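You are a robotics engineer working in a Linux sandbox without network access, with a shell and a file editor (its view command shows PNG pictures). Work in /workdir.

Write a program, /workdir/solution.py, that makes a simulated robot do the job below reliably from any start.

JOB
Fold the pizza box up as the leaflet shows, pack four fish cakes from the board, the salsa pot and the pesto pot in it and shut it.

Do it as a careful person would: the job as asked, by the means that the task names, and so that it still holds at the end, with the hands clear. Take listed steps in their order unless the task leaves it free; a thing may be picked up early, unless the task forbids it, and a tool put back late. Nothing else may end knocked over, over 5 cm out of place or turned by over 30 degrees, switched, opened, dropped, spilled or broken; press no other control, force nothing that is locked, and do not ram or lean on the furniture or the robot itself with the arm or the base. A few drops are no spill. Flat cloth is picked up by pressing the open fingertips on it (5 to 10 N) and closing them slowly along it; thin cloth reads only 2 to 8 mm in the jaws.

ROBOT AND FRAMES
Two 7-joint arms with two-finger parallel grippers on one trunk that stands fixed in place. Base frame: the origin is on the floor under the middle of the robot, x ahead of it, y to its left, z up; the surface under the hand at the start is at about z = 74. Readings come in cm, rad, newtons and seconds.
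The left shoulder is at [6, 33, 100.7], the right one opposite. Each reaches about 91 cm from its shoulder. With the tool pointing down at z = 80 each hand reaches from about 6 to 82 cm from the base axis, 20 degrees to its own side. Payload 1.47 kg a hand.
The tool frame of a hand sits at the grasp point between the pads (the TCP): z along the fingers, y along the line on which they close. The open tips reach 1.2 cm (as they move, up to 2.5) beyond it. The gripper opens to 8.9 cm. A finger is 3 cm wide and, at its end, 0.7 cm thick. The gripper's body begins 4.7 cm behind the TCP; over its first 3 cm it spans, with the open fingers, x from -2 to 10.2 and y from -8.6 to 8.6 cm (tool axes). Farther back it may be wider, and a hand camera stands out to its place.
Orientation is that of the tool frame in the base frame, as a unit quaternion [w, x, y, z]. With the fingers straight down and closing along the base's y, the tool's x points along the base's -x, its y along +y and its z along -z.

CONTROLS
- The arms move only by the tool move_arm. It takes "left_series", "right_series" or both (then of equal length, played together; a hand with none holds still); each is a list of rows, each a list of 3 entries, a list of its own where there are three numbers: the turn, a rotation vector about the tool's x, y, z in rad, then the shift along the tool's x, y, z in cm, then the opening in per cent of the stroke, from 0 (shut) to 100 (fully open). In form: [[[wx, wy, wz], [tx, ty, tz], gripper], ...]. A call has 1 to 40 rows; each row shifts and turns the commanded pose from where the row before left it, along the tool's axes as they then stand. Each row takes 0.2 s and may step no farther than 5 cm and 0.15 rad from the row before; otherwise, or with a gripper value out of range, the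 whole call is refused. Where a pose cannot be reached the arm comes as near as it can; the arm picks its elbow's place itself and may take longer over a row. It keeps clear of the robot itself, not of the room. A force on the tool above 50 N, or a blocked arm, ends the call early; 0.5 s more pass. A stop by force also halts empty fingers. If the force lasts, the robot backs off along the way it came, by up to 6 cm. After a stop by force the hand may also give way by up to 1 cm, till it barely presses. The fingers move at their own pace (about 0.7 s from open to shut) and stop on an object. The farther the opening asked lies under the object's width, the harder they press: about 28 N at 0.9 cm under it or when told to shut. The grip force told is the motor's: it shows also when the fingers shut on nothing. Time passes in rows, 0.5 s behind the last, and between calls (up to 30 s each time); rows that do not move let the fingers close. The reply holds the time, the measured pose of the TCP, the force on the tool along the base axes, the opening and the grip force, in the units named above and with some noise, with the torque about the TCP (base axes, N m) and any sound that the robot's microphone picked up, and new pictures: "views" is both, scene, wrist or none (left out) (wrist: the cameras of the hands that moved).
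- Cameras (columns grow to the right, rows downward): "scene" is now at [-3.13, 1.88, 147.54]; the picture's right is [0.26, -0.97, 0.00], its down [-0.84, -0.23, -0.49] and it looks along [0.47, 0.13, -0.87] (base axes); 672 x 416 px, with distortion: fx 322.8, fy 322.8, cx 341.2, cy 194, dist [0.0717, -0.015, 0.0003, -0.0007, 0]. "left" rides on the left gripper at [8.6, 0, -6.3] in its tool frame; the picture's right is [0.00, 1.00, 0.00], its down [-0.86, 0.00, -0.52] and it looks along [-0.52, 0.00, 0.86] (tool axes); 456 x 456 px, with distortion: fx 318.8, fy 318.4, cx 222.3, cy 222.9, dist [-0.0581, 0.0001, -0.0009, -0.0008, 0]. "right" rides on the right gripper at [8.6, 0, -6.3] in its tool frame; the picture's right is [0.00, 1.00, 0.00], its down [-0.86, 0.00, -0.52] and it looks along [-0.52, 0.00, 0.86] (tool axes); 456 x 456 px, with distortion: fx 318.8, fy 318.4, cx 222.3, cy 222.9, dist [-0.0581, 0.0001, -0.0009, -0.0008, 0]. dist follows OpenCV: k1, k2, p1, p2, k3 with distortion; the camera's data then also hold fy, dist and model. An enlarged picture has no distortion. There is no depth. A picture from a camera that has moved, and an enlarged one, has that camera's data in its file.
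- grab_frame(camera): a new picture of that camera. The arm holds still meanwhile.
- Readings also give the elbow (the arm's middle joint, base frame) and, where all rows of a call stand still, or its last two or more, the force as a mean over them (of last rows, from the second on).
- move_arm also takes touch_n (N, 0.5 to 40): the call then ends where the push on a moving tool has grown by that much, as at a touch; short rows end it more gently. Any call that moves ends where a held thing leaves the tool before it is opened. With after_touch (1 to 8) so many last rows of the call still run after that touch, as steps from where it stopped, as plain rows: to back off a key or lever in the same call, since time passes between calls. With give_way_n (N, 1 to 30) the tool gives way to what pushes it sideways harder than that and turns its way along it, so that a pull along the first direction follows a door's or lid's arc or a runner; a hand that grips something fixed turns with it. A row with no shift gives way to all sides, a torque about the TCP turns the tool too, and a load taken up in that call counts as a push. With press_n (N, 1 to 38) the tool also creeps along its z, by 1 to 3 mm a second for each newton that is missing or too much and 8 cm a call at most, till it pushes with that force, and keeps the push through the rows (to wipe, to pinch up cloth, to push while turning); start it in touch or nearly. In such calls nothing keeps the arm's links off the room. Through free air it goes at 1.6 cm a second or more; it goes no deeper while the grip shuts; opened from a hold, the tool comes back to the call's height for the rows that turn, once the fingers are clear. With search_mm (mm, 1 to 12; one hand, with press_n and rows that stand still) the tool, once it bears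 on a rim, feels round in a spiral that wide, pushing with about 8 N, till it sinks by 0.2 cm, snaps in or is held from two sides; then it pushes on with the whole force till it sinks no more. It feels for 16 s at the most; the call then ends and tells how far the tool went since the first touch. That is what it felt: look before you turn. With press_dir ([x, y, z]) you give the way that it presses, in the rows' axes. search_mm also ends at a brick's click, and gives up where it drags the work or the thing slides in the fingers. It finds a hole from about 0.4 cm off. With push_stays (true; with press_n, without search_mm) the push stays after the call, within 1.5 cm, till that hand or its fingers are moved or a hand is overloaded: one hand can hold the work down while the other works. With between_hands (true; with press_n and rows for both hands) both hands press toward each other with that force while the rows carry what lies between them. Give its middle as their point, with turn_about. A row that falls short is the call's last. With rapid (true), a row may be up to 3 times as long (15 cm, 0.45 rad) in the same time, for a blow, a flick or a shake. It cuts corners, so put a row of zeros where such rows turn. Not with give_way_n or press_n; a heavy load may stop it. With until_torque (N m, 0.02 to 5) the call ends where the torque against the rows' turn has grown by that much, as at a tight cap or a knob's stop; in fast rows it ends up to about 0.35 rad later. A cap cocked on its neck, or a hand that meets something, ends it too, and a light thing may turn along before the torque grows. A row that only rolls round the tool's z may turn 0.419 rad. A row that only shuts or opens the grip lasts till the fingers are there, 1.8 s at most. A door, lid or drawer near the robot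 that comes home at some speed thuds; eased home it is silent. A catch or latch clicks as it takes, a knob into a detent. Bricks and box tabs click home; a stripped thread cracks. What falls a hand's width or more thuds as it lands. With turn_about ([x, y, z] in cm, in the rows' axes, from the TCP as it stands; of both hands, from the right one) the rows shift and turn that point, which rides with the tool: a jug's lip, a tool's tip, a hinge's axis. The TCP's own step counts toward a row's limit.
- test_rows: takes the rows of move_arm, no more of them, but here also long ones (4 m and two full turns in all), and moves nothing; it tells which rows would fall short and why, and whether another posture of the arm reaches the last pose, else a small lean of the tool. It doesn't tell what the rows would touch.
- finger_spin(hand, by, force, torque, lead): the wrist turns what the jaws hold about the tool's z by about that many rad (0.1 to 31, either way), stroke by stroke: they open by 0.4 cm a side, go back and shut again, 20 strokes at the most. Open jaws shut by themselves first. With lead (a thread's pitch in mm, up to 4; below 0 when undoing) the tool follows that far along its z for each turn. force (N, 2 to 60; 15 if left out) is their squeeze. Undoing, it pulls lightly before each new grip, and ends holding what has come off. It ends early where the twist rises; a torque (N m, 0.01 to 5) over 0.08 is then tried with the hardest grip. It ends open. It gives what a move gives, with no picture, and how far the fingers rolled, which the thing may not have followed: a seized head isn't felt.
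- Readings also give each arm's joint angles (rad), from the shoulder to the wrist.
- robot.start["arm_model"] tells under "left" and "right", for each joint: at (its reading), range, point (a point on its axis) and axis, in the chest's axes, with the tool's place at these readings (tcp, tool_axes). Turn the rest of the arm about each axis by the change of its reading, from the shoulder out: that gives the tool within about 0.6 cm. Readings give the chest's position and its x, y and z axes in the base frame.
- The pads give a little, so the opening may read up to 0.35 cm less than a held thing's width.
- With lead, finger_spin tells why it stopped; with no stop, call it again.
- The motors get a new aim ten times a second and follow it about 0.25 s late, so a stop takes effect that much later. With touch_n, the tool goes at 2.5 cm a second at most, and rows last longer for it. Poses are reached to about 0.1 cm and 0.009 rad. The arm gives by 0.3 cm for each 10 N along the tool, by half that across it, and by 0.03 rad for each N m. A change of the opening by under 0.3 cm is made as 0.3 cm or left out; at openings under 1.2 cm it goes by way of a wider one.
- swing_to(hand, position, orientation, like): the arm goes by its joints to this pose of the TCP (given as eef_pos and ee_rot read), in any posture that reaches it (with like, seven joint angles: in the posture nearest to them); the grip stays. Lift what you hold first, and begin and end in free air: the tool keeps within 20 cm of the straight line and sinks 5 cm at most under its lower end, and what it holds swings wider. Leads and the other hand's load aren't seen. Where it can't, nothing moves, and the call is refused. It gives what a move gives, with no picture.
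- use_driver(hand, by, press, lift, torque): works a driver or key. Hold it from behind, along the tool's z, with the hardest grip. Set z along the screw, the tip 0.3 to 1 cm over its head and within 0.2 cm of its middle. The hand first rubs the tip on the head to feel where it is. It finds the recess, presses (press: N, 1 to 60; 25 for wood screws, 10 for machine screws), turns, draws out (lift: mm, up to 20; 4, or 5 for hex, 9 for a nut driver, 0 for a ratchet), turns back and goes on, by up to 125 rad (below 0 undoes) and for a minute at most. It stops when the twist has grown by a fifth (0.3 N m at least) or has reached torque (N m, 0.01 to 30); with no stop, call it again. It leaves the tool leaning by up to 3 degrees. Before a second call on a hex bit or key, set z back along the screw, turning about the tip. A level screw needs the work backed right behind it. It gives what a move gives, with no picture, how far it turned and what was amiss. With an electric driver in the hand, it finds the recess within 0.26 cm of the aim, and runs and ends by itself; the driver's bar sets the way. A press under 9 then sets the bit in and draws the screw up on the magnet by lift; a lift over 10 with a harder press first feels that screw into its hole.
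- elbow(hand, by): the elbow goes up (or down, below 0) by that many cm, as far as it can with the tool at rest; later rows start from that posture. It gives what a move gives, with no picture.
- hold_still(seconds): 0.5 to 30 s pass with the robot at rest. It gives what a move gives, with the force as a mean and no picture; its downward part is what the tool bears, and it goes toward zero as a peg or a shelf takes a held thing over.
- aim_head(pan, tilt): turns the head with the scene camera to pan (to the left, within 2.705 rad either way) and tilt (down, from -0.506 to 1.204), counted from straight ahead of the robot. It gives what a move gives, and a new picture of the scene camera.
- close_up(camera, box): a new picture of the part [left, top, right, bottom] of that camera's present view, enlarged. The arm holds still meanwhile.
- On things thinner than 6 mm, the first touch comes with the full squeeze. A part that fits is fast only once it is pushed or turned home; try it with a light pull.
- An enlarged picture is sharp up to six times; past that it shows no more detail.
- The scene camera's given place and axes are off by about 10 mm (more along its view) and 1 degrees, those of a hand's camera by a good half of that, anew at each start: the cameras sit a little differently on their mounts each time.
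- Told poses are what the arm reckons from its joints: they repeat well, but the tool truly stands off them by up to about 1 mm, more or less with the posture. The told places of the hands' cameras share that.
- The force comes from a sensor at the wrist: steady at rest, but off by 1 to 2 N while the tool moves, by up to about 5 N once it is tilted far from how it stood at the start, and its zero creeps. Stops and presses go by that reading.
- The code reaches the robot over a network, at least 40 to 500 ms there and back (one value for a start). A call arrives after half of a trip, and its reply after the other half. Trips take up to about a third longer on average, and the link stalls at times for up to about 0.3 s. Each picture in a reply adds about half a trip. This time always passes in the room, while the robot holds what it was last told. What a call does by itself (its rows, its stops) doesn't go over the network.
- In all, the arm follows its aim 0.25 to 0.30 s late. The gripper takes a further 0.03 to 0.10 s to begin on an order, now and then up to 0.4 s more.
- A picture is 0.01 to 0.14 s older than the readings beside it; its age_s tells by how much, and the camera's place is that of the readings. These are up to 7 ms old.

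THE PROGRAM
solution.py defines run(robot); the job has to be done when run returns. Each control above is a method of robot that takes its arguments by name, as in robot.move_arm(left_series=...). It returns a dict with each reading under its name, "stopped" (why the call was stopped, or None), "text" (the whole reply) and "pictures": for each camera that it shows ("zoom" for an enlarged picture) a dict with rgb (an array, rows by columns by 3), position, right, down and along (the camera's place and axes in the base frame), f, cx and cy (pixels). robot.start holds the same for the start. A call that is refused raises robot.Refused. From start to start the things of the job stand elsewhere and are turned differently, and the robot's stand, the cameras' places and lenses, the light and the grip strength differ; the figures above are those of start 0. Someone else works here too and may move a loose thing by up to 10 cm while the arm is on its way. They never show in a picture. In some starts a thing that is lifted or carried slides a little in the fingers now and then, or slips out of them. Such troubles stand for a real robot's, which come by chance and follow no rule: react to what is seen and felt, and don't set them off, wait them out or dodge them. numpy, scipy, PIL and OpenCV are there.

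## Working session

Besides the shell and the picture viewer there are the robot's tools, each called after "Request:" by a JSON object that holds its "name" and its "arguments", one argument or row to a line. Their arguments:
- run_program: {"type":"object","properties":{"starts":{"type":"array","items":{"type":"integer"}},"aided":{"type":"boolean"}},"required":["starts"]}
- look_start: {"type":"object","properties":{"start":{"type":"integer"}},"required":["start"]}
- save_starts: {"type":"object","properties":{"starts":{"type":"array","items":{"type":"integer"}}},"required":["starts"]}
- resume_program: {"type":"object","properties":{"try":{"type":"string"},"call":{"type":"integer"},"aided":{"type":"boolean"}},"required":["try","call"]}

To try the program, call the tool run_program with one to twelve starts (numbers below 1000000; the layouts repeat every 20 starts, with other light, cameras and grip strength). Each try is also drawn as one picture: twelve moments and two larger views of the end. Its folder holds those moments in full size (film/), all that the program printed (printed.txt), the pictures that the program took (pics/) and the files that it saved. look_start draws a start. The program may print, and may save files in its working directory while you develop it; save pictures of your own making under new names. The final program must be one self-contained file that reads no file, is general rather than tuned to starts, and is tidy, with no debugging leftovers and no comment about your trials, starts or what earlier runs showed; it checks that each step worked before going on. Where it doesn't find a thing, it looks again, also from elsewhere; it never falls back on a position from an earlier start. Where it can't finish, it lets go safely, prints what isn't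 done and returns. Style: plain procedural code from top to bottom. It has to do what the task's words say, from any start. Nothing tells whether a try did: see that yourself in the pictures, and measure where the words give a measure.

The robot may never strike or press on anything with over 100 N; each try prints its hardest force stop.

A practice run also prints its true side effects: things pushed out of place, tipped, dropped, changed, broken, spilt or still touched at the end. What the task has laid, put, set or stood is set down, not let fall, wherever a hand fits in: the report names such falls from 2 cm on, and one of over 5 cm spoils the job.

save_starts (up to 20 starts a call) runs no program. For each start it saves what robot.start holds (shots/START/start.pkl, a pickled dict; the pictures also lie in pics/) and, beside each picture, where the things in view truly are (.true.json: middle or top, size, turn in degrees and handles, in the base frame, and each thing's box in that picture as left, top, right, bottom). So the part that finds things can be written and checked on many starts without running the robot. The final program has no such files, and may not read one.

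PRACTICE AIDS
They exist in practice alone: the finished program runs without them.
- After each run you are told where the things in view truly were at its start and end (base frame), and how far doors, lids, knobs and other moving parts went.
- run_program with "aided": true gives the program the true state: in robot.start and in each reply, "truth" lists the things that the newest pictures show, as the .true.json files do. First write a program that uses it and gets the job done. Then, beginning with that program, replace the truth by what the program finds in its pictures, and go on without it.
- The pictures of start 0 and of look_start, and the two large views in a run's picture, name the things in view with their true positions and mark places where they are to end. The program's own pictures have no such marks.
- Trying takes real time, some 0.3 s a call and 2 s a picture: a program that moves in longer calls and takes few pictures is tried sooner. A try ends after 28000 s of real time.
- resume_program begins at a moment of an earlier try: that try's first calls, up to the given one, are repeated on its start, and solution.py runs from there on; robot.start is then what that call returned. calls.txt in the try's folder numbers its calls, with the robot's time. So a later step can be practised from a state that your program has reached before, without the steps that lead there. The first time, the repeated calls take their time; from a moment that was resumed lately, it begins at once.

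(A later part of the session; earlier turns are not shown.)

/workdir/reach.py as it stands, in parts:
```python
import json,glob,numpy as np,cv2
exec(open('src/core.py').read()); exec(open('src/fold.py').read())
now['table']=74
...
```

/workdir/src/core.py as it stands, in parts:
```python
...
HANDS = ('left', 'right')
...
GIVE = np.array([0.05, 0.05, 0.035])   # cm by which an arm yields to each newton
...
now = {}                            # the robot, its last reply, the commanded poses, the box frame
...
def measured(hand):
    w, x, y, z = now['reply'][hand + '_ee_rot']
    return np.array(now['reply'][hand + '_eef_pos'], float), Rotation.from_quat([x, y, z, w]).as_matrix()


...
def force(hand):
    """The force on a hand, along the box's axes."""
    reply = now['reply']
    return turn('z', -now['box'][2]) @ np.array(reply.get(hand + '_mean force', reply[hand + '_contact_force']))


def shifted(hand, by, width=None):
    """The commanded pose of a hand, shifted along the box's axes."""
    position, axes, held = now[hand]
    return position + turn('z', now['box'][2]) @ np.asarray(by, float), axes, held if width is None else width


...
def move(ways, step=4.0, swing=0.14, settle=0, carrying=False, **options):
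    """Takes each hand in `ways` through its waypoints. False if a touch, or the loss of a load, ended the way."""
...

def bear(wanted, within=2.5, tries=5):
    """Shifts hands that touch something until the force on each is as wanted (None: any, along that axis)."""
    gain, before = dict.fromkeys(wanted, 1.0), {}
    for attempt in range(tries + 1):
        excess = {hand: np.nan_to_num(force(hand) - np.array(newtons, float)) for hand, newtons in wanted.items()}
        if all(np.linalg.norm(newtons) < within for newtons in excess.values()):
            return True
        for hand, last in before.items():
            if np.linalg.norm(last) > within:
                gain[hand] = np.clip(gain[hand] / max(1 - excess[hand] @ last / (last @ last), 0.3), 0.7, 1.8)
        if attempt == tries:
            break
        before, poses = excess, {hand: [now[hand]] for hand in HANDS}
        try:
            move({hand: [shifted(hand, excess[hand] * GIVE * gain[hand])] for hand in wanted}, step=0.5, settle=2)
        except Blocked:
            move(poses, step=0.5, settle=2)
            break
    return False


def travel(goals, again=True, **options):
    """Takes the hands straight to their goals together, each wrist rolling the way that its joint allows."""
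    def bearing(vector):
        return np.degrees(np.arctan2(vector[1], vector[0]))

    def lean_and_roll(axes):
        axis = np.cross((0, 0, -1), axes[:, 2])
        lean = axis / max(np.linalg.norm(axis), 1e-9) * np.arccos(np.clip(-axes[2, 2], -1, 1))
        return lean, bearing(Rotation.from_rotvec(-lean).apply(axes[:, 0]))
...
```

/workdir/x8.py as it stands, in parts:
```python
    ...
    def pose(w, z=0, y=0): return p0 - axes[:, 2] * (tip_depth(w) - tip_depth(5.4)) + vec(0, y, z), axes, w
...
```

```bash
cd /workdir && cat src/fold.py
```

```text
# ---------------------------------------------------------------- laying the blank out

def gap_to(polygon, points):
    """The least distance of the points from a polygon; below 0 where one lies inside."""
    contour = np.asarray(polygon, np.float32)
    return min(-cv2.pointPolygonTest(contour, (float(point[0]), float(point[1])), True) for point in points)


def clear_of_board(box, corners, gap):
    """The place `box`, shifted to the right until the area round these corners keeps `gap` from the board."""
    box = vec(*box)
    hull = cv2.convexHull(np.asarray(corners, np.float32)[:, :2].copy())[:, 0]
    hull = np.column_stack([hull, np.zeros(len(hull))])
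    while min(gap_to(now['board'], to_world(hull, box)), gap_to(to_world(hull, box)[:, :2], now['board'])) < gap:
        box[1] -= 0.5
    return box


def blank_place():
    """Square to the robot, near the table's edge, with room for a finger between the blank and the board."""
    corners = np.concatenate(slabs({}) + [vec((-2, 22.5, 0), (2, 22.5, 0))])
    return clear_of_board((max(now['edge'] + 17.5, 36), -14, 0), corners, 1.8)


def look_round(view):
    """Notes the board and the table's edge where the view shows them. True if both are known."""
    for name, found in (('board', find_board(view)), ('edge', find_table_edge(view))):
        if found is not None:
            now[name] = found
    return 'board' in now and 'edge' in now


def survey():
    """With the hands out of the way, finds the blank, the board and the table's edge."""
    travel({hand: (vec(36, 49 * OWN[hand] - 3, now['table'] + 26), tool(-90), STROKE) for hand in HANDS})
    for hand in HANDS:
        unwind(hand)
    for pan, tilt in ((0.0, 1.0), (0.25, 0.9), (-0.25, 1.1)):
        view = now['scene'] = view_of(call('aim_head', pan=pan, tilt=tilt)['pictures']['scene'], 'scene')
        if look_round(view):
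            box, _, mounts, hits = fit_box([view], {}, rough_box(view, {}, vec(45, -15, 0), 35, 90), cameras=['scene'])
            if share(hits) > 0.7:
                now.update(box=box, mounts=mounts)
                return look_round(view)
    raise Trouble('the blank, the board or the edge of the table was not found')


def press_down(spots, newtons, beside=None):
    """Presses shut fingers on the card at each hand's (x, y, axes), with a look at the box before and after.

    `beside` is a point and axes at which the other hand waits. Returns a function that gives a hand's pose."""
    def pose(hand, height, box=None):
        x, y, axes = spots[hand]
        touch = CARD + FINGER / 2 * abs(axes[2, 0]) + 0.6 * abs(axes[2, 1])
        return at((x, y, touch + height), axes, rear=rears[hand], box=box)

    def in_place(height):
        look()
        return all(np.linalg.norm(beyond(hand, pose(hand, height))) < 1.6 for hand in spots)

    for attempt in range(5):
        rears = dict.fromkeys(spots, 0)
        rears = {hand: least_rear(hand, pose(hand, 0), pose(hand, 8), reach=63.7) for hand in spots}
        goals = {hand: pose(hand, 8) for hand in spots}
        for hand in set(HANDS) - set(spots) if beside else ():
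            goals[hand] = at(*beside, rear=least_rear(hand, at(*beside)))
        travel(goals)
        if not in_place(8):
            continue
        heights = (4.5, 1.5, 0.6, 0.1, -0.3, -0.15 - 0.02 * newtons)
        move({hand: [pose(hand, height) for height in heights] for hand in spots}, settle=2)
        bear({hand: (0, 0, newtons) for hand in spots}, within=5)
        if all(force(hand)[2] > 0.6 * newtons for hand in spots) and in_place(0):
            return pose
        rise(9, *spots)
    raise Trouble('the card could not be held down')


def drag_blank():
    """Slides the flat blank to its place under the fingertips of both hands."""
    pose = press_down({'left': (0, 10, facing('left', 0, 18)), 'right': (2, -28, facing('right', 0, 18))}, 15)
    depth = {hand: now[hand][0][2] - pose(hand, 0)[0][2] for hand in HANDS}
    start, goal, corners = now['box'], blank_place(), np.concatenate(slabs({}))
    away = start - 1.5 * np.append(turn('z', start[2])[:2, 1], 0)
    count = int(max(np.linalg.norm((goal - away)[:2]) / 1.2, abs(goal[2] - away[2]) / 3)) + 2
    places = [start] + [clear_of_board(box, corners, 0.8) for box in np.linspace(away, goal, count)]
    move({hand: [pose(hand, depth[hand], box) for box in places] for hand in HANDS}, step=1.6, settle=2)
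    set_box(*goal)
    rise(9, *HANDS)


def calibrate():
    """Learns how the three cameras sit on their mounts, from views of the flat blank."""
    for attempt in range(3):
        hover = (0, 12, 22), facing('left')
        travel({'left': at(*hover, STROKE, rear=least_rear('left', at(*hover), least=21)),
                'right': at((0, -28, 24), facing('right'), STROKE)}, settle=2)
        look()
        views = [snap('left'), snap('right')]
        for point, camera in (((0, 7, 24), -90), ((2, -10, 24), 0), ((0, 0, 24), 90)):
            travel({'left': at((0, 38, 24), facing('left', 0, 18), STROKE),
                    'right': at(point, tool(camera), STROKE)}, settle=2)
            views.append(snap('right'))
        travel({'right': at((0, -34, 22), facing('right', 0, 18), STROKE)}, settle=2)
        views.append(enlarged(to_world(np.concatenate(slabs({}))), 4))
        box, _, mounts, hits = fit_box(views, {}, now['box'], cameras=list(now['mounts']))
        if share(hits) > 0.8:
            now.update(box=box, mounts=mounts)
            return look_round(snap('scene'))
    raise Trouble('the views of the blank do not agree')


def lay_out():
    """Finds the blank and slides it to where both hands reach all its edges."""
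    survey()
    drag_blank()
    calibrate()
    for attempt in range(3):
        x, y, yaw = now['box'] - blank_place()
        if -0.8 < x < 2 and -2 < y < 1 and abs(yaw) < 3:
            return
        drag_blank()
        look()
    raise Trouble('the blank would not slide into place')


# ---------------------------------------------------------------- folding the tray

def hold(hand, x, y, lean_x, lean=18, beside=None):
    """Holds the card down with shut fingers until that hand is moved again."""
    press_down({hand: (x, y, facing(hand, lean_x, lean))}, 31, beside)


def fold_panel(hand, name, wide, along, over):
    """Lifts a flat panel by its edge, folds it to `over` degrees and lets the crease set. The other hand holds."""
    out = vec(*PANELS[name][2], 0)
    hinge, jaws, rear = vec(*PANELS[name][1], 0) @ out, min(wide + 2.3, STROKE), 0

    def pose(reach, z, tilt=4.5, width=jaws):
        axes = facing(hand, out[0] * tilt) if out[0] else tool(0, 0, out[1] * tilt)
        return at(out * (hinge + reach) + along * np.abs(out[[1, 0, 2]]) + vec(0, 0, z), axes, width, out, rear)

    def arc(angle, radius, width=jaws):
        return pose(radius * cos(angle) + 0.15 * sin(angle), radius * sin(angle) - 0.15 * min(cos(angle), 0), 11, width)

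    def loaded(newton_cm):
        return force(hand) @ out > newton_cm / wide

    rear = least_rear(hand, pose(wide + 1, 8), pose(wide, 0), arc(over, wide, 2.5))
    travel({hand: pose(wide + 1, 8)})
    stroke, holding = 1.85, 33 if force(other(hand))[2] > 28.5 else None
    for push in range(14, 21):
        # One pad, just clear of the table, presses on the card's edge and takes it up by friction.
        move({hand: [pose(wide + 1, z) for z in (4, 2, 0.7, 0.2, -0.1)]}, settle=2)
        bear({hand: (None, None, 4.5)}, within=1.8)
        move({hand: [shifted(hand, -out * x) for x in (0.5, 0.9, 1.2, stroke)]}, settle=2)
        if force(hand) @ out < 3.5:
            move({hand: [pose(wide + 1, 1.5)]})
            stroke += 0.25
            continue
        bear({hand: [push * x if x else None for x in out[:2]] + [2], other(hand): (None, None, holding)}, within=3)
        hinge += beyond(hand, pose(wide, 0)) @ out
        reach = wide - beyond(hand, now[hand]) @ out
        move({hand: [pose(reach * cos(a) + 0.15 * sin(a), np.interp(a, (12, 36), (reach, wide - 0.4)) * sin(a))
                     for a in (12 / wide, 28 / wide, 12, 17, 23, 29, 36, 43)]}, settle=2)
        cracked = loaded(16)
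        move({hand: [pose(0.87 * wide + 0.8, 0.5 * wide + 0.4), pose(wide + 1, 1.5)]})
        if cracked:
            # The edge now stays a little off the table, and the fingertip gets under it.
            under = ((1, 1), (1, 0.25), (1, 0.2), (0.3, 0.2), (-0.1, 0.2), (-0.3, 0.25))
            up = ((11, 0.9), (19, 0.87), (28, 0.83), (38, 0.79))
            move({hand: [pose(wide + x, z, 11) for x, z in under] + [arc(a, wide * r) for a, r in up]}, settle=2)
            if loaded(4):
                break
            move({hand: [arc(38, wide + 1)]})
    else:
        raise Trouble(f'the {name} would not come up')
    way = ((49, 0.76, 5.5), (61, 0.74, 5), (75, 0.72, 4), (90, 0.72, 3))
    move({hand: [arc(a, wide * r, width) for a, r, width in way if a <= over]}, settle=2)
    if not loaded(6):
        raise Trouble(f'the {name} slid off the finger')
    if over > 90:
        way, held = [arc(a, wide * 0.76 - 0.1, 2.5) for a in np.linspace(90, over, 7)[1:]], tip(other(hand))
        move({hand: way}, settle=2)
        for _ in range(2):
            move({hand: [shifted(hand, tip(other(hand)) - held - beyond(hand, way[-1]))]}, step=0.5, settle=6)
    call('hold_still', seconds=4)
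    back = [(130, 3), (110, 4), (90, 5), (60, jaws), (40, jaws), (25, jaws)]
    move({hand: [arc(a, wide * 0.78, width) for a, width in back if over / 3 < a < over]
          + [pose(wide + 1, 4), pose(wide + 1, 8)]})
    now['folds'][name] = 0.59 * over if over > 90 else 0.35 * over


def fold_ear(hand, side, end):
    """Sweeps an ear (end +1: front, -1: back) inward with one finger, while the other comes to back its side wall."""
    rear, lean_x = 0, 12 if side < 0 and hand == 'right' else 0

    def outer(x, z=0.7):
        return at((side * x, end * 13, z), facing(hand, side * 10), 5.5, (side, 0, 0), rear)

    def pose(x, y, width, z=2.0):
        return at((side * x, end * y, z), facing(hand, lean_x), width, (-side, 0, 0), rear)

    rear = least_rear(hand, outer(13, 8), outer(13), pose(12, 13, 0), pose(7.2, 7.2, 5))
    travel({hand: outer(13, 8)})
    move({hand: [outer(13, 1.5), outer(12.5), outer(11)]}, settle=1)
    # The first push is made at the ear's foot: higher up, it would lean the wall in and jam the ear on the card below.
    for attempt in range(3):
        if move({hand: [outer(7)]}, step=0.5, touch_n=7):
            break
        move({hand: [outer(11), outer(15), outer(18 + attempt, 2), outer(11)]}, step=1.5, settle=1)
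    else:
        raise Trouble(f'the {ear(side, end)} is jammed')
    move({hand: [outer(9), outer(9, 6.5), pose(12, 13, 0, 6.5)]})
    sweep = ((12, 13, 0), (10, 13, 1), (7.6, 12.3, 4), (7.2, 10.8, 5), (7.2, 8.5, 5), (7.6, 7.2, 4.4))
    move({hand: [pose(*point) for point in sweep]}, step=1.6)
    move({hand: [pose(9.8 - width, 7.2, width) for width in (2.6, 2.2)]}, settle=3)
    if end < 0:
        call('hold_still', seconds=3)
    move({hand: [pose(9.8 - width, 7.2, width) for width in (2.8, 3.6, 4.4, 5.2, 6, 6.8, 6.8)]
          + [pose(3, 7.2, 6.8, 9)]})
    now['folds'][ear(side, end)] = 83


def ears_out(hand, end):
    """The sides on which the hand's camera sees the ear of this end still standing out."""
    hover = (0, 11 * end, 14), facing(hand)
    travel({hand: at(*hover, STROKE, rear=least_rear(hand, at(*hover)))}, settle=2)
    view = snap(hand)
    return [side for side in (-end, end)
            if pick(view['warm'], project(view, to_world([(side * HALF, end * 12.2, 2.7)]))[0])[0] > 0.3]


def fold_ears(hand, end):
    """Folds both ears of one end in, and again any that is seen standing out."""
    sides = (-end, end)
    for attempt in range(3):
        for side in sides:
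            fold_ear(hand, side, end)
        sides = ears_out(hand, end)
        if not sides:
            return
    raise Trouble(f'the {ear(sides[0], end)} does not stay in')


def fold_sides():
    """Each side wall is folded well past upright, so that it stands when it has sprung back."""
    for side, hand in ((1, 'right'), (-1, 'left')):
        along = 1.5 * OWN[hand]
        hold(other(hand), -4 * side, -along, -12 * side, beside=((12.5 * side, along, 9), facing(hand)))
        fold_panel(hand, SIDES[side] + ' side', WALL, along, 146)
        now['folds'].update({ear(side, end): -14 for end in (1, -1)})
        rise(9, other(hand))


def fold_front_ears():
    hold('right', 0, -5.5, 0, beside=((-14, 14, 10), facing('left')))
    fold_ears('left', 1)


def fold_front_wall():
    rise(9, 'right')
    hold('right', 0, -2, 0, 24, beside=((0, 18, 10), tool(0)))
    fold_panel('left', 'front wall', 9.95, 0, 66)


def crease_wall_top():
    """Pinches the upright inner wall and bends the crease below it against the table, so that it rolls easily."""
    rear = 0

    def outer(y, z, lean, width):
        return at((0, HALF + y, z), tool(0, 0, lean), width, (0, 1, 0), rear)

    def pinch(wall, lean, width=0.0):
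        """The pads reach down to the crease, so that the next one, close above it, is clamped and stays straight."""
        radius, gap = WALL - np.interp(wall, (0, 30, 90), (0.25, 0.4, 0)), np.interp(wall, (0, 60), (0.25, 0.1))
        crease = vec(0, HALF + radius * cos(wall), CARD / 2 + radius * sin(wall))
        return at(crease + gap * vec(0, sin(lean), cos(lean)), tool(0, 0, lean), width, rear=rear)

    look()
    rear = least_rear('left', pinch(0, -15), pinch(90, 0))
    up = ((11, 8, 10, 6), (10.6, 3.5, 10, 6), (8, 4, 15, 5), (5, 5.4, 20, 4), (2.5, 6, 12, 3))
    move({'left': [outer(*point) for point in up] + [pinch(88, 2, width) for width in (2, 0.9, 0)]}, step=1.5, settle=3)
    move({'left': [pinch(wall, 0) for wall in range(80, -1, -10)] + [pinch(0, lean) for lean in (-5, -10, -15)]},
         step=1, settle=2)
    call('hold_still', seconds=4)
    move({'left': [pinch(0, -12), pinch(15, -5), pinch(15, 0, 4), pinch(15, 0, 6), outer(8.5, 9, 5, 7)]}, step=1)


def roll_inner_wall():
    """One finger backs the front wall while the other rolls the inner wall over it; a press sets the tabs."""
    rear, clicks = 0, now['clicks']

    def pose(y, z, lean=0, width=0):
        return at((0, HALF + y, z), tool(0, 0, lean), width, (0, 1, 0), rear)

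    def follow(points, **options):
        move({'left': [pose(*point) for point in points]}, **options)

    crease_wall_top()
    rear = least_rear('left', pose(0.2, 1, 0, 2.6), pose(1.2, 7, 0, 3))
    for attempt in range(4):
        follow([(8.5, 9, 45, 7), (8.5, 4, 45, 7)])
        follow([(6, 1.6, 42, 7), (4.5, 1.3, 42, 7), (3.9, 2.5, 44, 7), (3, 3.5, 46, 7), (1.8, 4.3, 48, 7),
                (0.3, 4.6, 52, 7)], step=1, settle=2)
        follow([(0.3, 4.6, 52, 4.4)] * 2 + [(0.2, 3.1, 48, 4.4), (0.2, 2.2, 46, 4.9), (0.2, 1.6, 42, 5.05)],
               step=0.5, settle=2)
        follow([(0.2, 1.7, 28, 4.4), (0.2, 1.7, 14, 3.8), (0.2, 1.5, 3, 3.2), (0.2, 0.9, 0, 2.9)], step=0.5, settle=2)
        for squeeze in range(3):
            # The jaws pull up and outward while the tabs slide over the floor, and sink when these reach their slots.
            follow([(0.2, 1.1, 0, 2.3), (0.3, 1.3, 0, 1.9), (0.4, 1.6, 0, 1.5)], step=0.25, settle=1)
            follow([(-0.1, 1.8)], step=0.25, settle=4)
            if opening('left') > 1:
                bear({'left': (0, -8, -7)}, tries=2)
            follow([(-0.35, 1.5), (-0.35, 0.8)], step=0.25, settle=3)
            if opening('left') < 1.03:
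                break
            follow([(0.6, 1.7, 0, 2.1), (0.4, 1.4, 0, 2.4), (0.3, 0.9, 0, 2.5)], step=0.4, settle=1)
        follow([(1.2, 1.2, 0, 3)] * 3)
        follow([(1.2, 7, 0, 3), (-0.4, 7), (-0.4, 6)])
        follow([(-0.4, 4.5 - 0.15 * attempt)], step=0.4, settle=3)
        follow([(-0.4, 10)])
        if now['clicks'] >= clicks + 2:
            now['folds'].update(dict.fromkeys(LOCKED, 90))
            return
    raise Trouble('the tabs did not click into their slots')


def fold_back_ears():
    """The left hand takes the tray by its front wall, slides it nearer and holds it while the right hand folds."""
    rear = 0

    def pose(z, width, box=None):
        return at((0, HALF - 0.35, z), tool(0), width, rear=rear, box=box)

    look()
    corners = vec((10.5, 10.5), (-10.5, 10.5), (-14, -37), (14, -37), (-3, 15), (3, 15))
    goal = clear_of_board((max(now['edge'] + 15.5, 43), -4, 0), corners, 1)
    rear = least_rear('left', pose(2.2, 0), pose(9, 4))
    travel({'left': pose(9, 4)})
    move({'left': [pose(2.2, 4), pose(2.2, 0.9)]})
    move({'left': [(*now['left'][:2], 0)]}, settle=2)
    if opening('left') < 0.4:
        raise Trouble('the front wall is not between the fingers')
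    rise(9, 'right')
    move({'left': [(*pose(2.2, 0.9, goal)[:2], 0)]}, step=1.5, swing=0.05, settle=2)
    set_box(*goal)
    look()
    fold_ears('right', -1)
```

```bash
cd /workdir && cat src/lid.py src/main.py src/dev.py; cat build.py; cat g.sh x8.py
```

```text
# ---------------------------------------------------------------- folding the lid

def tipped(point, angle):
    """A point of the tray when that is tipped up by `angle` about the back crease."""
    pivot = vec(0, -HALF, CARD / 2)
    return pivot + turn('x', angle) @ (np.asarray(point, float) - pivot)


def fold_back_wall():
    """With the lid held flat, tips the tray up until the back wall stands square to its floor."""
    face, rear = HALF + 0.6, 0

    def pose(angle, outward):
        return at(tipped((0, face + outward, 3.6), angle), tool(0, 0, np.interp(angle, (0, 90), (42, 15))), rear=rear)

    travel({'right': at((2.5, -24, 14), facing('right', 25, 18))})
    unwind('right', 1)
    hold('right', 2.5, -24, 25)
    move({'left': [(*now['left'][:2], 4)] * 3})
    rise(10, 'left')
    look()
    rear = least_rear('left', pose(90, 0), pose(60, 0))
    travel({'left': at((0, face + 3, 10), tool(0, 0, 42), rear=rear)})
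    move({'left': [pose(0, 2.5), pose(0, 0.5)]})
    move({'left': [pose(0, -0.3)]}, step=0.5, settle=2)
    if not bear({'left': (None, 8, None)}, within=2):
        raise Trouble('the finger does not bear on the front wall')
    face += beyond('left', pose(0, 0))[1]
    move({'left': [pose(a, -0.35) for a in (3, 8, 15, 22, 30, 38, 45, 52, 60, 68, 75, 80, 85, 90)]}, step=1.5, settle=2)
    call('hold_still', seconds=5)
    move({'left': [pose(a, -0.3) for a in (82, 75, 68, 60, 52, 45, 38)]}, step=1.5, settle=2)
    move({'left': [pose(38, 0.4), pose(38, 4)]}, step=0.7, settle=2)
    now['folds']['floor'] = 35
    move({'left': [shifted('left', (0, 0, 3))]})


def set_tray_down():
    """The right hand takes the lid by its far wing and lets it rise until the tray stands on the table."""
    def pose(angle, width, back=0.0):
        axes = turn('x', -angle) @ tool(-90, 0, -15)
        return at(tipped((9.0, -21.5, 1.9), -angle) - axes[:, 2] * back, axes, width)

    travel({'right': pose(0, 4, 7)})
    move({'right': [pose(0, 4), pose(0, 0.9)]})
    move({'right': [(*now['right'][:2], 0)]}, settle=2)
    move({'left': [shifted('left', by) for by in ((0, 0, 5), (-4, 4, 11), (-4, 12, 20))]})
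    travel({'left': at((0, 18, 22), facing('left', 0, 18))})
    move({'right': [pose(a, 0) for a in (5, 10, 16, 22, 28, 34, 39)]}, step=1.2, settle=2)
    move({'right': [(*now['right'][:2], 3.5)] * 3})
    move({'right': [pose(39, 3.5, 8)]})
    move({'right': [shifted('right', (0, -15, 8))]})
    del now['folds']['floor']
    now['folds']['back wall'] = 38


def fold_wings_and_flap():
    """With the lid still flat on the table, each hand in turn holds it while the other folds."""
    travel({'left': at((-10, -6, 19), facing('left', -3, 10), 4)})
    look()
    fold_panel('left', 'near wing', 3.98, -24, 158)
    hold('left', -3.5, -20, -20, 32)
    rise(9, 'right')
    fold_panel('right', 'far wing', 3.98, -21.5, 158)
    move({'right': [shifted('right', (0, -10, 1))]})
    fold_panel('right', 'flap', 4.0, -2, 97)
    look()
    set_tray_down()


# ---------------------------------------------------------------- shutting the box

def lid_point(lid, radius, off):
    """A point `off` over the middle plane of the lid, when that is turned by `lid` degrees from upright."""
    return vec(0, -HALF, 4.95) + radius * vec(0, sin(lid), cos(lid)) + off * vec(0, -cos(lid), sin(lid))


def fold_lid_over():
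    """The right hand folds the lid over and backs the box; the left tucks the flap in and presses the lid home."""
    def front(y, z, lean=50):
        return at((0, y, z), tool(0, 0, lean))

    def on_flap(lid, flap, lean, off=0.0):
        point = lid_point(lid, 18.35, 0) + 2.5 * vec(0, sin(lid + flap), cos(lid + flap))
        point[1] -= np.interp(flap, (57, 80, 100), (0, 0.5, 0.7))
        return at(point + (0.2 + off) * vec(0, -cos(lid + flap), sin(lid + flap)), tool(0, 0, lean))

    def behind(point, lean, width=0.0):
        return at(point, tool(0, 0, -lean), width, (0, 1, 0))

    def astride(lid):
        """One fingertip on the lid, the other on the back wall."""
        top = lid_point(lid, 7.3 + (lid - 68) * 0.035, 0.2)
        return behind(top, np.degrees(np.arccos((top[1] + 9.85) / 8.3)), 8.3)

    rise(12, 'left')
    travel({'left': front(16, 12), 'right': behind((0, -42, 24), 50)})
    look()
    travel({'left': front(14, 10), 'right': behind((0, -42, 14), 50)})
    move({'left': [front(13, 4), front(10.3, 4)], 'right': [behind((0, -38, 3.2), 55)]}, step=3)
    move({'right': [behind((0, -23, 3.2), 58)]})
    move({'right': [behind(tipped((0, -HALF - 12, -0.4), -a), 62) for a in (35, 50, 62, 74, 83, 90)]},
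         step=1.5, settle=2)
    move({'right': [behind(lid_point(a, 7.3, 0.3), np.interp(a, (0, 30, 68), (62, 55, 18)))
                    for a in (8, 16, 24, 32, 40, 48, 56, 62, 68)]}, step=1, swing=0.08, settle=2)
    move({'right': [behind(lid_point(68, 7.3, 0.2), 17, width) for width in (1.5, 3, 4.5, 6, 7.2, 8.3, 8.3)]
          + [astride(68)]}, swing=0.07, settle=2)
    move({'left': [front(15, 5), front(15, 12), on_flap(68, 57, 50, 2)]})
    move({'left': [on_flap(68, flap, 55) for flap in (60, 75, 88, 100)]}, step=0.5, settle=2)
    move({'left': [on_flap(lid, 100, 58) for lid in (72, 76, 79)]}, step=0.5, settle=2)
    move({'right': [astride(77), astride(81)]}, step=0.6, swing=0.06, settle=2)
    move({'left': [shifted('left', (0, 2, 0.5))]}, step=0.6, settle=2)
    move({'left': [front(11, 10, 35), front(6, 10, 30), front(6, 7.5, 30)]})
    move({'left': [front(6, 5.25, 30)]}, step=0.4, settle=2)
    move({'left': [shifted('left', -beyond('left', front(6, 5.2, 30)))]}, step=0.4, settle=2)
    call('hold_still', seconds=5)
    move({'right': [shifted('right', (0, -0.5, 1.5)), shifted('right', (0, -4, 8))]}, step=1)
    move({'left': [front(6, 7, 30)]}, step=1)
    move({'left': [front(20, 18, 30)], 'right': [shifted('right', (0, -12, 6))]})


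def shut_lid():
    """Folds the lid over until the box, with the hands clear of it, has the outline of a shut one."""
    shut = dict.fromkeys(now['folds'].keys() | {'lid'}, 90)
    for attempt in range(3):
        fold_lid_over()
        view = enlarged(to_world(np.concatenate(slabs(shut))), 8)
        _, angles, _, hits = fit_box([view], shut, now['box'], ['back wall', 'lid'])
        if share(hits) > 0.75 and share(hits, 'back wall') > 0.5 and angles['back wall'] + angles['lid'] > 175:
            return
        now['folds'].update({'back wall': 53, 'lid': 54})
    raise Trouble('the lid does not stay shut')


# ---------------------------------------------------------------- the job

STEPS = [('lay the blank out', lay_out),
         ('fold the side walls up', fold_sides),
         ('fold the front ears in', fold_front_ears),
         ('fold the front wall up', fold_front_wall),
         ('roll the inner wall into its slots', roll_inner_wall),
         ('fold the back ears in', fold_back_ears),
         ('fold the back wall up', fold_back_wall),
         ('fold the wings and the flap in', fold_wings_and_flap),
         ('pack the box', pack),
         ('shut the box', shut_lid)]


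def let_go():
    """Opens whatever grips and takes both hands up and apart, clear of the work."""
    try:
        for hand in HANDS:
            take_measured(hand)
        move({hand: [(*now[hand][:2], min(opening(hand) + 1.2, STROKE))] * 3 for hand in HANDS})
        move({hand: [shifted(hand, (0, 0, 6)), shifted(hand, (0, 10 * OWN[hand], 16))] for hand in HANDS}, step=2)
    except (Trouble, now['robot'].Refused) as trouble:
        print(f'The hands could not be raised: {trouble}')


def run(robot):
    begin(robot)
    for number, (_, step) in enumerate(STEPS):
        try:
            step()
        except (Trouble, robot.Refused) as trouble:
            let_go()
            print(f'Stopped: {trouble}. Not done:', '; '.join(words for words, _ in STEPS[number:]))
            return
    print('The box is folded, packed and shut.')


# ---------------------------------------------------------------- DEV
import sys as _sys, pickle as _pickle, base64 as _b64, traceback as _tb
LOG = open('log.txt', 'w'); BRIEF = open('brief.txt', 'w')
DEV = {'n': 0, 'T': {}, 'A': {}, 'truth': []}
def fm(v, d=1): return '[' + ' '.join('%.*f' % (d, x) for x in np.ravel(v)) + ']'
def say(*a, loud=False):
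    print(*a, file=BRIEF, flush=True)
    if loud: print(*a)
def note(r):
    for t in r.get('truth') or []:
        DEV['T'][t['name'].replace('pizza box ', '')] = t
        if 'now' in t: DEV['A'][''.join(w[0] for w in t['name'].split()[2:])] = t['now']
    if r.get('truth'): DEV['truth'] = r['truth']
def angles(every=False):
    A = DEV['A']; old = DEV.setdefault('shown', {})
    out = ' '.join('%s=%.0f' % (k, v) for k, v in sorted(A.items()) if abs(v - (0 if every else old.get(k, 0))) > 1.5)
    old.update({k: v for k, v in A.items() if abs(v - old.get(k, 0)) > 1.5})
    return out
def box_error():
    t = DEV['T'].get('pizza box')
    if not t: return ''
    return 'box%s' % fm([*to_box(t['centre'])[:2], wrap(t['yaw'] - 180 - now['box'][2])], 2) + (' tilt%.0f' % t['tilt'] if t.get('tilt', 0) > 1 else '')
def where():
    f = _sys._getframe(1); names = []
    while f:
        n = f.f_code.co_name
        if n not in ('call', 'move', 'where', 'run', '<lambda>', 'wrapped', 'follow', 'dev_look', 'dev_move', 'dev_call', 'travel') and f.f_code.co_filename == _FILE: names.append('%s:%d' % (n, f.f_lineno))
        f = f.f_back
    return '<'.join(names[:2])
_FILE = _sys._getframe().f_code.co_filename
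_call = call
def dev_call(control, **k):
    r = _call(control, **k); DEV['n'] += 1; note(r)
    print('#', DEV['n'], control, {a: b for a, b in k.items() if 'series' not in a}, {a: len(b) for a, b in k.items() if 'series' in a}, file=LOG); print(r['text'], file=LOG, flush=True)
    if 'left_eef_pos' in r:
        hs = [h for h in HANDS if h + '_series' in k] or HANDS
        say(DEV['n'], 't%.0f' % r['time'], where(), *['%s%s F%s w%.1f g%.1f' % (h[0].upper(), fm(tip(h)), fm(force(h)), opening(h), r[h + '_finger_force']) for h in hs], angles())
    for l in r['text'].split('\n'):
        if 'short by' in l or 'heard' in l or ('stopped' in l and 'touch_n' not in k): say('  !', DEV['n'], where(), l[:150], loud='click' not in l and 'left the tool' not in l)
    return r
call = dev_call
_fit = fit_box
def fit_box(views, folds, box, loose=(), cameras=()):
    f = _fit(views, folds, box, loose, cameras); DEV['fit'] = f
    DEV['pics'] = DEV.get('pics', 0) + 1
    try:
        ims = []
        for v in views:
            im = np.clip(v['rgb'] * 200 * (1 - 0.3 * v['hidden'][..., None]), 0, 255).astype(np.uint8).copy()
            m = f[2][v['camera']]; smp, n, sc, e = match_outline(v, f[1], f[0], m, 0.3)
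            if len(smp):
                px = project(v, to_world(sample_points(np.concatenate(slabs(f[1])), smp), f[0]), m)[0]
                for p, q, k in zip(px, e, sc): cv2.circle(im, (int(p[0] + .5), int(p[1] + .5)), 1, (0, 255, 0) if np.linalg.norm(p - q) / k < 0.22 else (255, 0, 0), -1)
            ims.append(cv2.resize(im, (int(im.shape[1] * 416 / im.shape[0]), 416)))
        cv2.imwrite('fit%04d.jpg' % DEV['n'], np.concatenate(ims, 1)[..., ::-1])
    except Exception as e: say('draw', e)
    keep = now['box']; now['box'] = f[0]
    say('   fit', DEV['n'], where(), fm(f[0]), 'share %.2f/%d' % (share(f[3]), sum(map(len, f[3].values()))), box_error(), ' '.join('%s=%.0f(%d/%d)' % (''.join(w[0] for w in n.split()), f[1][n], f[3][n].sum(), len(f[3][n])) for n in loose))
    now['box'] = keep
    return f
_items = find_items
def find_items(view, middle, reach):
    it = _items(view, middle, reach)
    def err(k, p):
        c = [p - t['centre'][:2] for t in DEV['truth'] if t['name'] == k]
        return fm(min(c, key=np.linalg.norm), 2) if c else ''
    say('   items', DEV['n'], *['%s%s a%.1f e%s' % (k[0], fm(to_box((*p, 0))[:2]), a, err(k, p)) for k, p, a in it])
    return it
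def hand_boxes(w):
    d = tip_depth(w); k = 5.3 + 3.3 * w / 8.89; B = []
    for s in (1, -1):
        for (y0, y1, z0, z1) in ((w / 2, w / 2 + .6, d - .9, d), (w / 2, w / 2 + 1.33, d - 4.05, d - .9), (w / 2, (w / 2 + 1.33 + k) / 2, d - 5.2, d - 3.6), (w / 4, k, -7.0, d - 5.2)):
            B.append(((-1.6, min(s * y0, s * y1), z0), (1.6, max(s * y0, s * y1), z1)))
    B += [((-2.2, -5.2, -7.7), (2.2, 5.2, -4.9)), ((-3.7, -5.2, -15), (3.7, 5.2, -7.7)), ((-6, -1.5, -12.5), (-3.3, 1.5, -8)), ((3, -.7, -10), (8, .7, -7)), ((7, -1.7, -9.5), (10.4, 1.7, -5)), ((-4.5, -4.5, -27), (4.5, 4.5, -15))]
    return np.array(B)
_G = np.array([(a, b, c) for a in np.linspace(0, 1, 4) for b in np.linspace(0, 1, 4) for c in np.linspace(0, 1, 4) if {a, b, c} & {0, 1}])
def hand_points(wp):
    B = hand_boxes(wp[2]); return (B[:, None, 0] + _G[None] * (B[:, None, 1] - B[:, None, 0])).reshape(-1, 3) @ wp[1].T + wp[0]
def sdist(P, wp):
    B = hand_boxes(wp[2]); q = ((P - wp[0]) @ wp[1])[:, None]
    e = np.maximum(B[None, :, 0] - q, q - B[None, :, 1]); return np.linalg.norm(np.maximum(e, 0), axis=2) + np.minimum(e.max(2), 0)
def clear(a, b):
    if np.linalg.norm(a[0] - b[0]) > 30: return 20
    return min(sdist(hand_points(a), b).min(), sdist(hand_points(b), a).min())
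_move = move
def dev_move(ways, **k):
    if ways:
        n = max(len(w) for w in ways.values()); worst = 99
        for i in sorted(set(list(range(0, n, max(1, n // 5))) + [n - 1])):
            worst = min(worst, clear(*[ways[h][min(i, len(ways[h]) - 1)] if h in ways else now[h] for h in HANDS]))
        if worst < 0.8: say('  ! hands %.1f apart in call %d' % (worst, DEV['n'] + 1), where())
    return _move(ways, **k)
move = dev_move
def shot(point, size=16):
    enlarged(to_world([point]), size)
def wrap_step(number, step):
    def wrapped():
        state = {k: v for k, v in now.items() if k not in ('robot', 'reply')}
        if 'scene' in state: state['scene'] = {k: v for k, v in state['scene'].items() if np.size(v) < 50}
        _pickle.dump((DEV['n'], state, DEV['A']), open('state%d.pkl' % number, 'wb'))
        say('== step', number, step.__name__, 'call', DEV['n'])
        try: step()
        except Exception:
            say('FAILED at', DEV['n'], step.__name__, box_error(), angles(True), loud=True); say(_tb.format_exc()[-700:])
            if 'scene' in now: shot((0, -8, 3), 22)
            raise
        say('== done', number, 't%.0f' % now['reply']['time'], fm(now['box']), box_error(), angles(True))
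        if number == STOP: raise SystemExit
    return wrapped
RESUME, FIRST, STOP, AT = None, 0, 99, None
#SETTINGS
STEPS = [(w, wrap_step(i, s)) for i, (w, s) in enumerate(STEPS)][FIRST:]
_begin = begin
def begin(robot):
    _begin(robot); note(robot.start)
    if RESUME:
        DEV['n'], state, A = min((_pickle.loads(_b64.b64decode(b)) for b in RESUME), key=lambda s: sum(np.linalg.norm(s[1][h][0] - now[h][0]) for h in HANDS)); now.update(state); DEV['A'] = dict(A, **DEV['A'])
        if AT:
            DEV['n'] = AT
            for h in HANDS: now[h] = (*measured(h), min(opening(h), STROKE))
_run = run
def run(robot):
    try: _run(robot)
    except SystemExit: pass
    print('t%.0f' % now['reply']['time'], DEV['n'], angles(True))
"""build.py [final] | [stop=N] [from=RUN:STEP] [extra=file]"""
import sys,glob,base64,pickle,py_compile
a=dict(x.split('=') if '=' in x else (x,1) for x in sys.argv[1:])
s=''.join(open('src/%s.py'%n).read() for n in 'core vision fold pack lid main'.split())
if 'final' not in a:
    st=''
    if 'from' in a:
        rs,k=a['from'].split(':'); B=[]
        for r in rs.split(','):
            d=(glob.glob('runs/%s'%r) or sorted(glob.glob('runs/%s*'%r)))[-1]; b=open('%s/state%s.pkl'%(d,k),'rb').read()
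            B.append(base64.b64encode(b).decode()); print('resume',d,'call',pickle.loads(b)[0])
        st+='RESUME, FIRST = %r, %s\n'%(B,k)
    if 'at' in a: st+='AT = %s\n'%a['at']
    if 'stop' in a: st+='STOP = %s\n'%a['stop']
    if 'extra' in a: st+=open(a['extra']).read()
    s+=open('src/dev.py').read().replace('#SETTINGS',st)
open('solution.py','w').write(s); py_compile.compile('solution.py',doraise=True)
python3 - "$1" <<'P'
import sys
open('/workdir/solution.py','w').write(''.join(open('/workdir/src/%s.py'%n).read() for n in 'core vision fold pack'.split())+open('/workdir/x8.py').read()+'\n'+sys.argv[1]+'\n')
P
def run(robot):
    begin(robot)
    now['left'] = (*now['left'][:2], 5.4)
    p0, axes, _ = now['left']
    def pose(w, z=0, y=0): return p0 - axes[:, 2] * (tip_depth(w) - tip_depth(5.4)) + vec(0, y, z), axes, w
    for k in range(N):
        t = now['reply']['time']
        move({'left': [pose(W)]}, settle=3)
        g = grip_force(); w = opening('left'); t = now['reply']['time'] - t
        out = ''
        for way in ([pose(W, 2.6)] + [pose(W, 2.6, 0.3), pose(W, 3.6, -0.3)] * 10, [pose(W, 0.8), pose(W, 0.3), pose(W, 0)]):
            while not move({'left': way}, step=2, settle=2, carrying=True):
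                out += ' !%s %.2f/%.1f' % (now['reply']['stopped'][15:17], opening('left'), now['reply']['left_finger_force'])
                out += ' then %.1f' % grip_force()
            if now['reply']['left_finger_force'] < 0.6: out += ' LOST'
        print('%.0fs %.2f/%.1f%s |' % (t, w, g, out), end=' ')
        move({'left': [pose(5.4)]}, settle=2)
```

```bash
cd /workdir && ls runs | tail -8 && tail -25 runs/103_start44/brief.txt | cut -c1-190
```

```text
109_start45
110_start45
111_start45
112_start45
113_start45
114_start45
115_start24
116_start24
202 t387 press_down:704<hold:764 L[-3.2 -20.2 1.1] F[-2.1 4.2 6.5] w0.0 g21.9 
203 t388 bear:246<press_down:705 L[-3.2 -20.2 1.1] F[-2.6 5.0 13.5] w0.0 g21.7 
204 t390 bear:246<press_down:705 L[-3.2 -20.2 1.1] F[0.6 1.3 20.6] w0.0 g22.5 
205 t391 bear:246<press_down:705 L[-3.2 -20.2 1.1] F[-2.6 4.9 26.7] w0.0 g21.8 
206 t393 bear:246<press_down:705 L[-3.3 -20.2 1.2] F[4.1 -8.0 25.0] w0.0 g22.8 
  ! 206 bear:246<press_down:705 stopped in row 4 (left hand): the arm was blocked (hand on something outside); the commanded pose is now the measured one
207 t396 bear:248<press_down:705 L[-3.1 -20.3 1.2] F[1.9 -1.1 24.4] w0.0 g22.3 R[2.5 -24.1 0.8] F[1.2 -0.6 29.1] w0.0 g22.5 
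  ! 207 bear:248<press_down:705 stopped in row 9 (left hand): the arm was blocked (hand on something outside); the commanded pose is now the measured one
FAILED at 207 fold_wings_and_flap box[-0.18 -1.32 -0.33] tilt31 bw=31 fw=90 iw=98 lbe=87 lfe=90 ls=89 rbe=90 rfe=90 rlw=95 rs=92 wt=81
{hand: (x, y, facing(hand, lean_x, lean))}, 31, beside)
    ~~~~~~~~~~^^^^^^^^^^^^^^^^^^^^^^^^^^^^^^^^^^^^^^^^^^^^^^^^^^^^^^^^
  File "solution.py", line 705, in press_down
    bear({hand: (0, 0, newtons) for hand in spots}, within=5)
    ~~~~^^^^^^^^^^^^^^^^^^^^^^^^^^^^^^^^^^^^^^^^^^^^^^^^^^^^^
  File "solution.py", line 248, in bear
    move(poses, step=0.5, settle=2)
    ~~~~^^^^^^^^^^^^^^^^^^^^^^^^^^^
  File "solution.py", line 1445, in dev_move
    return _move(ways, **k)
  File "solution.py", line 212, in move
    raise Blocked(reply['stopped'])
<run_path>.Blocked: stopped in row 9 (left hand): the arm was blocked (hand on something outside); the commanded pose is now the measured one

209 t398 let_go:1336 L[-3.0 -20.3 1.2] F[-0.1 1.5 2.9] w1.2 g0.0 R[2.4 -24.1 0.9] F[-0.1 -0.0 2.0] w1.2 g0.0 
210 t402 let_go:1337 L[-3.1 -10.4 17.1] F[-0.5 1.1 -0.2] w1.2 g0.1 R[2.5 -34.2 16.6] F[0.7 0.1 0.0] w1.2 g0.0 bw=28 l=-2
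```

```bash
cd /workdir && python3 - <<'P'
s=open('src/core.py').read()
old=s[s.index('def bear('):s.index('def travel(')]
new='''def bear(wanted, within=2.5, tries=5):
    """Shifts hands that touch something until the force on each is as wanted (None: any, along that axis)."""
    def held_back(hand, pose, lead):
        """The pose, drawn back to within `lead` of the hand: a stretched arm is soft, and stops if it lags far."""
        ahead = pose[0] - measured(hand)[0]
        return pose[0] - ahead * (1 - lead / max(np.linalg.norm(ahead), lead)), *pose[1:]

    gain, before = dict.fromkeys(wanted, 1.0), {}
    for attempt in range(tries + 1):
        excess = {hand: np.nan_to_num(force(hand) - np.array(newtons, float)) for hand, newtons in wanted.items()}
        if all(np.linalg.norm(newtons) < within for newtons in excess.values()):
            return True
        for hand, last in before.items():
            if np.linalg.norm(last) > within:
                gain[hand] = np.clip(gain[hand] / max(1 - excess[hand] @ last / (last @ last), 0.3), 0.7, 1.8)
        if attempt == tries:
            break
        before, poses = excess, {hand: now[hand] for hand in HANDS}
        try:
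            move({hand: [held_back(hand, shifted(hand, excess[hand] * GIVE * gain[hand]), 2.8)] for hand in wanted},
                 step=0.5, settle=2)
        except Blocked:
            move({hand: [held_back(hand, pose, 2.4)] for hand, pose in poses.items()}, step=0.5, settle=2)
            break
    return False


'''
open('src/core.py','w').write(s.replace(old,new))
P
python3 build.py from=103_start44:7 stop=7
```

```text
resume runs/103_start44 call 184
```

Request:
{"name": "resume_program", "arguments": {
  "try": "103_start44",
  "call": 184,
  "aided": true
}}

```text
start 44: the program ran to its end; ended at 509 s after 87 calls; force stops 0; side effects: none; picture: runs/117_start44/film.png
truly, at the start (base frame, cm): pizza box middle [50.4, -31.0, 74.1], turned -177.0 degrees; fish cake middle [55.0, 1.9, 76.2], turned -167.0 degrees; pizza box inside top [50.4, -31.2, 74.3], turned -177.0 degrees; fish cake middle [61.7, -3.2, 76.2], turned 143.0 degrees; fish cake middle [60.2, 8.7, 76.2], turned -67.0 degrees; fish cake middle [66.9, 3.6, 76.2], turned -117.0 degrees; salsa pot middle [72.4, 10.8, 76.5], turned -37.0 degrees; pesto pot middle [65.7, 15.8, 76.5], turned -17.0 degrees; pizza box right side middle [38.3, -31.7, 74.1], turned to 0.0 degrees (shut 90.0, open 0.0); pizza box right front ear middle [37.7, -19.4, 74.1], turned to -0.0 degrees (shut 90.0, open 0.0); pizza box front wall middle [49.7, -18.9, 74.1], turned to -0.0 degrees (shut 90.0, open 0.0); pizza box wall top middle [49.6, -16.2, 74.1], turned to -0.0 degrees (shut 90.0, open 0.0); pizza box right back ear middle [39.0, -43.7, 74.1], turned to 0.0 degrees (shut 90.0, open 0.0); pizza box inner wall middle [49.4, -13.5, 74.1], turned to 0.0 degrees (shut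 90.0, open 0.0); pizza box back wall middle [51.0, -43.1, 74.1], turned to -0.0 degrees (shut 90.0, open 0.0); pizza box left side middle [62.4, -30.3, 74.1], turned to 0.0 degrees (shut 90.0, open 0.0)
truly, at the end (base frame, cm): pizza box middle [50.5, -21.1, 74.1], turned -180.0 degrees; fish cake middle [55.0, 1.9, 76.2], turned -167.0 degrees; pizza box inside top [50.5, -21.3, 74.3], turned -180.0 degrees; fish cake middle [61.7, -3.2, 76.2], turned 143.0 degrees; fish cake middle [60.2, 8.7, 76.2], turned -67.0 degrees; fish cake middle [66.9, 3.6, 76.2], turned -117.0 degrees; salsa pot middle [72.4, 10.8, 76.5], turned -37.0 degrees; pesto pot middle [65.7, 15.8, 76.5], turned -17.0 degrees; pizza box lid flap middle [50.6, -49.3, 89.7], turned to 58.5 degrees (shut 90.0, open 0.0); pizza box left lid wing middle [59.8, -41.1, 84.1], turned to 90.2 degrees (shut 90.0, open 0.0); pizza box wall top middle [50.5, -11.7, 79.0], turned to 81.4 degrees (shut 90.0, open 0.0); pizza box lid middle [50.6, -42.0, 82.4], turned to -0.6 degrees (shut 90.0, open 0.0); pizza box front wall middle [50.5, -11.4, 76.6], turned to 89.5 degrees (shut 90.0, open 0.0); pizza box inner wall middle [50.5, -12.1, 76.7], turned to 97.6 degrees (shut 90.0, open 0.0); pizza box right lid wing middle [41.6, -41.2, 84.1], turned to 94.8 degrees (shut 90.0, open 0.0); board middle [63.7, 6.3, 74.6], turned -37.0 degrees
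truly, parts that move: pizza box right side turns from 90 (shut) to 0 (open) degrees: 0 at the start, 0 to 142.9 on the way, 91.5 at the end; pizza box right front ear turns from 90 (shut) to 0 (open) degrees: -0 at the start, -18.9 to 157.2 on the way, 89.6 at the end; pizza box front wall turns from 90 (shut) to 0 (open) degrees: -0 at the start, -0 to 90.8 on the way, 89.5 at the end; pizza box wall top turns from 90 (shut) to 0 (open) degrees: -0 at the start, -0 to 98.5 on the way, 81.4 at the end; pizza box right back ear turns from 90 (shut) to 0 (open) degrees: 0 at the start, -18.9 to 157.8 on the way, 90.5 at the end; pizza box inner wall turns from 90 (shut) to 0 (open) degrees: 0 at the start, -1.5 to 108.9 on the way, 97.6 at the end; pizza box back wall turns from 90 (shut) to 0 (open) degrees: -0 at the start, -0 to 37.3 on the way, 36.6 at the end; pizza box left side turns from 90 (shut) to 0 (open) degrees: 0 at the start, 0 to 149.5 on the way, 89.3 at the end
t509 271 bw=37 fw=90 iw=98 lbe=87 lf=58 lfe=90 llw=90 ls=89 rbe=90 rfe=90 rlw=95 rs=92 wt=81
```

```bash
cd /workdir && grep -n -E "bear|!" runs/117_start44/brief.txt | cut -c1-200 | head -30; echo; grep -l "force on the tool\|above 50\|force" runs/102_start4[05]/*.txt | head; ls runs/102_start40 runs/103_start45; grep -n -i "stop" runs/103_start45/brief.txt | cut -c1-220 | head
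```

```text
7:190 t361 bear:251<fold_panel:800 L[-10.1 -24.2 1.3] F[-13.3 5.0 4.1] w6.5 g7.5 R[2.5 -24.1 0.7] F[1.7 -0.5 27.4] w0.0 g22.3 
20:203 t387 bear:251<press_down:711 L[-3.2 -20.2 1.1] F[-1.1 4.0 13.1] w0.0 g23.2 
21:204 t389 bear:251<press_down:711 L[-3.2 -20.2 1.1] F[-3.3 6.0 22.9] w0.0 g22.3 
22:205 t390 bear:251<press_down:711 L[-3.2 -20.2 1.1] F[3.1 -4.4 19.5] w0.0 g22.6 
23:206 t392 bear:251<press_down:711 L[-3.2 -20.2 1.0] F[-7.2 12.3 27.0] w0.0 g22.4 
24:207 t393 bear:251<press_down:711 L[-3.3 -20.0 1.1] F[4.7 -7.9 17.9] w0.0 g22.9 
29:212 t400 bear:251<press_down:711 L[-3.3 -20.2 1.1] F[-0.9 2.7 13.4] w0.0 g22.8 
30:213 t402 bear:251<press_down:711 L[-3.3 -20.2 1.1] F[-3.5 5.8 22.8] w0.0 g22.6 
31:214 t403 bear:251<press_down:711 L[-3.3 -20.2 1.1] F[3.4 -3.8 21.0] w0.0 g22.3 
32:215 t405 bear:251<press_down:711 L[-3.3 -20.2 1.1] F[-7.5 11.9 27.0] w0.0 g22.1 
33:216 t406 bear:251<press_down:711 L[-3.3 -20.1 1.1] F[4.9 -8.0 18.5] w0.0 g22.1 
38:221 t414 bear:251<press_down:711 L[-3.3 -20.2 1.1] F[-2.6 4.9 13.2] w0.0 g22.7 
39:222 t415 bear:251<press_down:711 L[-3.3 -20.2 1.1] F[-1.0 2.2 21.1] w0.0 g22.5 
40:223 t416 bear:251<press_down:711 L[-3.3 -20.2 1.1] F[-0.8 1.3 22.2] w0.0 g22.7 
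41:224 t418 bear:251<press_down:711 L[-3.3 -20.2 1.1] F[-1.7 3.7 23.1] w0.0 g21.9 
42:225 t419 bear:251<press_down:711 L[-3.3 -20.2 1.1] F[1.0 -0.1 21.7] w0.0 g22.5 
47:230 t425 bear:251<fold_panel:794 R[11.2 -21.5 0.3] F[0.3 -0.3 3.4] w6.3 g0.7 
49:232 t428 bear:251<fold_panel:800 L[-3.3 -20.2 1.1] F[-1.1 2.3 23.1] w0.0 g21.5 R[9.7 -21.5 0.4] F[13.0 -0.9 -0.4] w6.5 g6.5 llw=2
53:236 t435 bear:251<fold_panel:794 R[10.7 -21.5 0.3] F[1.3 0.1 2.4] w6.3 g1.1 
54:237 t436 bear:251<fold_panel:794 R[10.8 -21.5 0.2] F[1.2 0.2 4.2] w6.4 g1.2 
69:252 t469 bear:251<fold_panel:800 L[-3.3 -20.2 1.1] F[-1.6 2.7 23.1] w0.0 g21.8 R[-2.0 -33.3 0.3] F[3.6 -11.8 0.5] w6.5 g6.0 

runs/102_start40:
calls.txt
film
film.png
pics
printed.txt
solution.py

runs/103_start45:
brief.txt
calls.txt
film
film.png
fit0002.jpg
fit0004.jpg
fit0007.jpg
fit0011.jpg
fit0021.jpg
fit0024.jpg
fit0027.jpg
fit0030.jpg
fit0032.jpg
fit0036.jpg
fit0057.jpg
fit0061.jpg
fit0083.jpg
fit0087.jpg
fit0106.jpg
fit0110.jpg
fit0142.jpg
fit0160.jpg
fit0166.jpg
fit0188.jpg
fit0192.jpg
fit0195.jpg
fit0206.jpg
fit0230.jpg
fit0235.jpg
fit0274.jpg
fit0285.jpg
fit0296.jpg
fit0309.jpg
fit0324.jpg
fit0337.jpg
fit0352.jpg
fit0367.jpg
fit0374.jpg
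fit0377.jpg
fit0397.jpg
log.txt
pics
printed.txt
solution.py
state0.pkl
state1.pkl
state2.pkl
state3.pkl
state4.pkl
state5.pkl
state6.pkl
state7.pkl
state8.pkl
state9.pkl
154:  ! 150 roll_inner_wall:941 stopped in row 10 (left hand): the held thing left the tool; the commanded pose is now the measured one
341:  ! 319 take:1092<pack_item:1138 stopped in row 4 (left hand): the held thing left the tool; the commanded pose is now the measured one
343:  ! 320 take:1092<pack_item:1138 stopped in row 1 (left hand): the held thing left the tool; the commanded pose is now the measured one
414:  ! 388 fold_lid_over:1294<shut_lid:1308 stopped in row 4 (right hand): the held thing left the tool; the commanded pose is now the measured one
```

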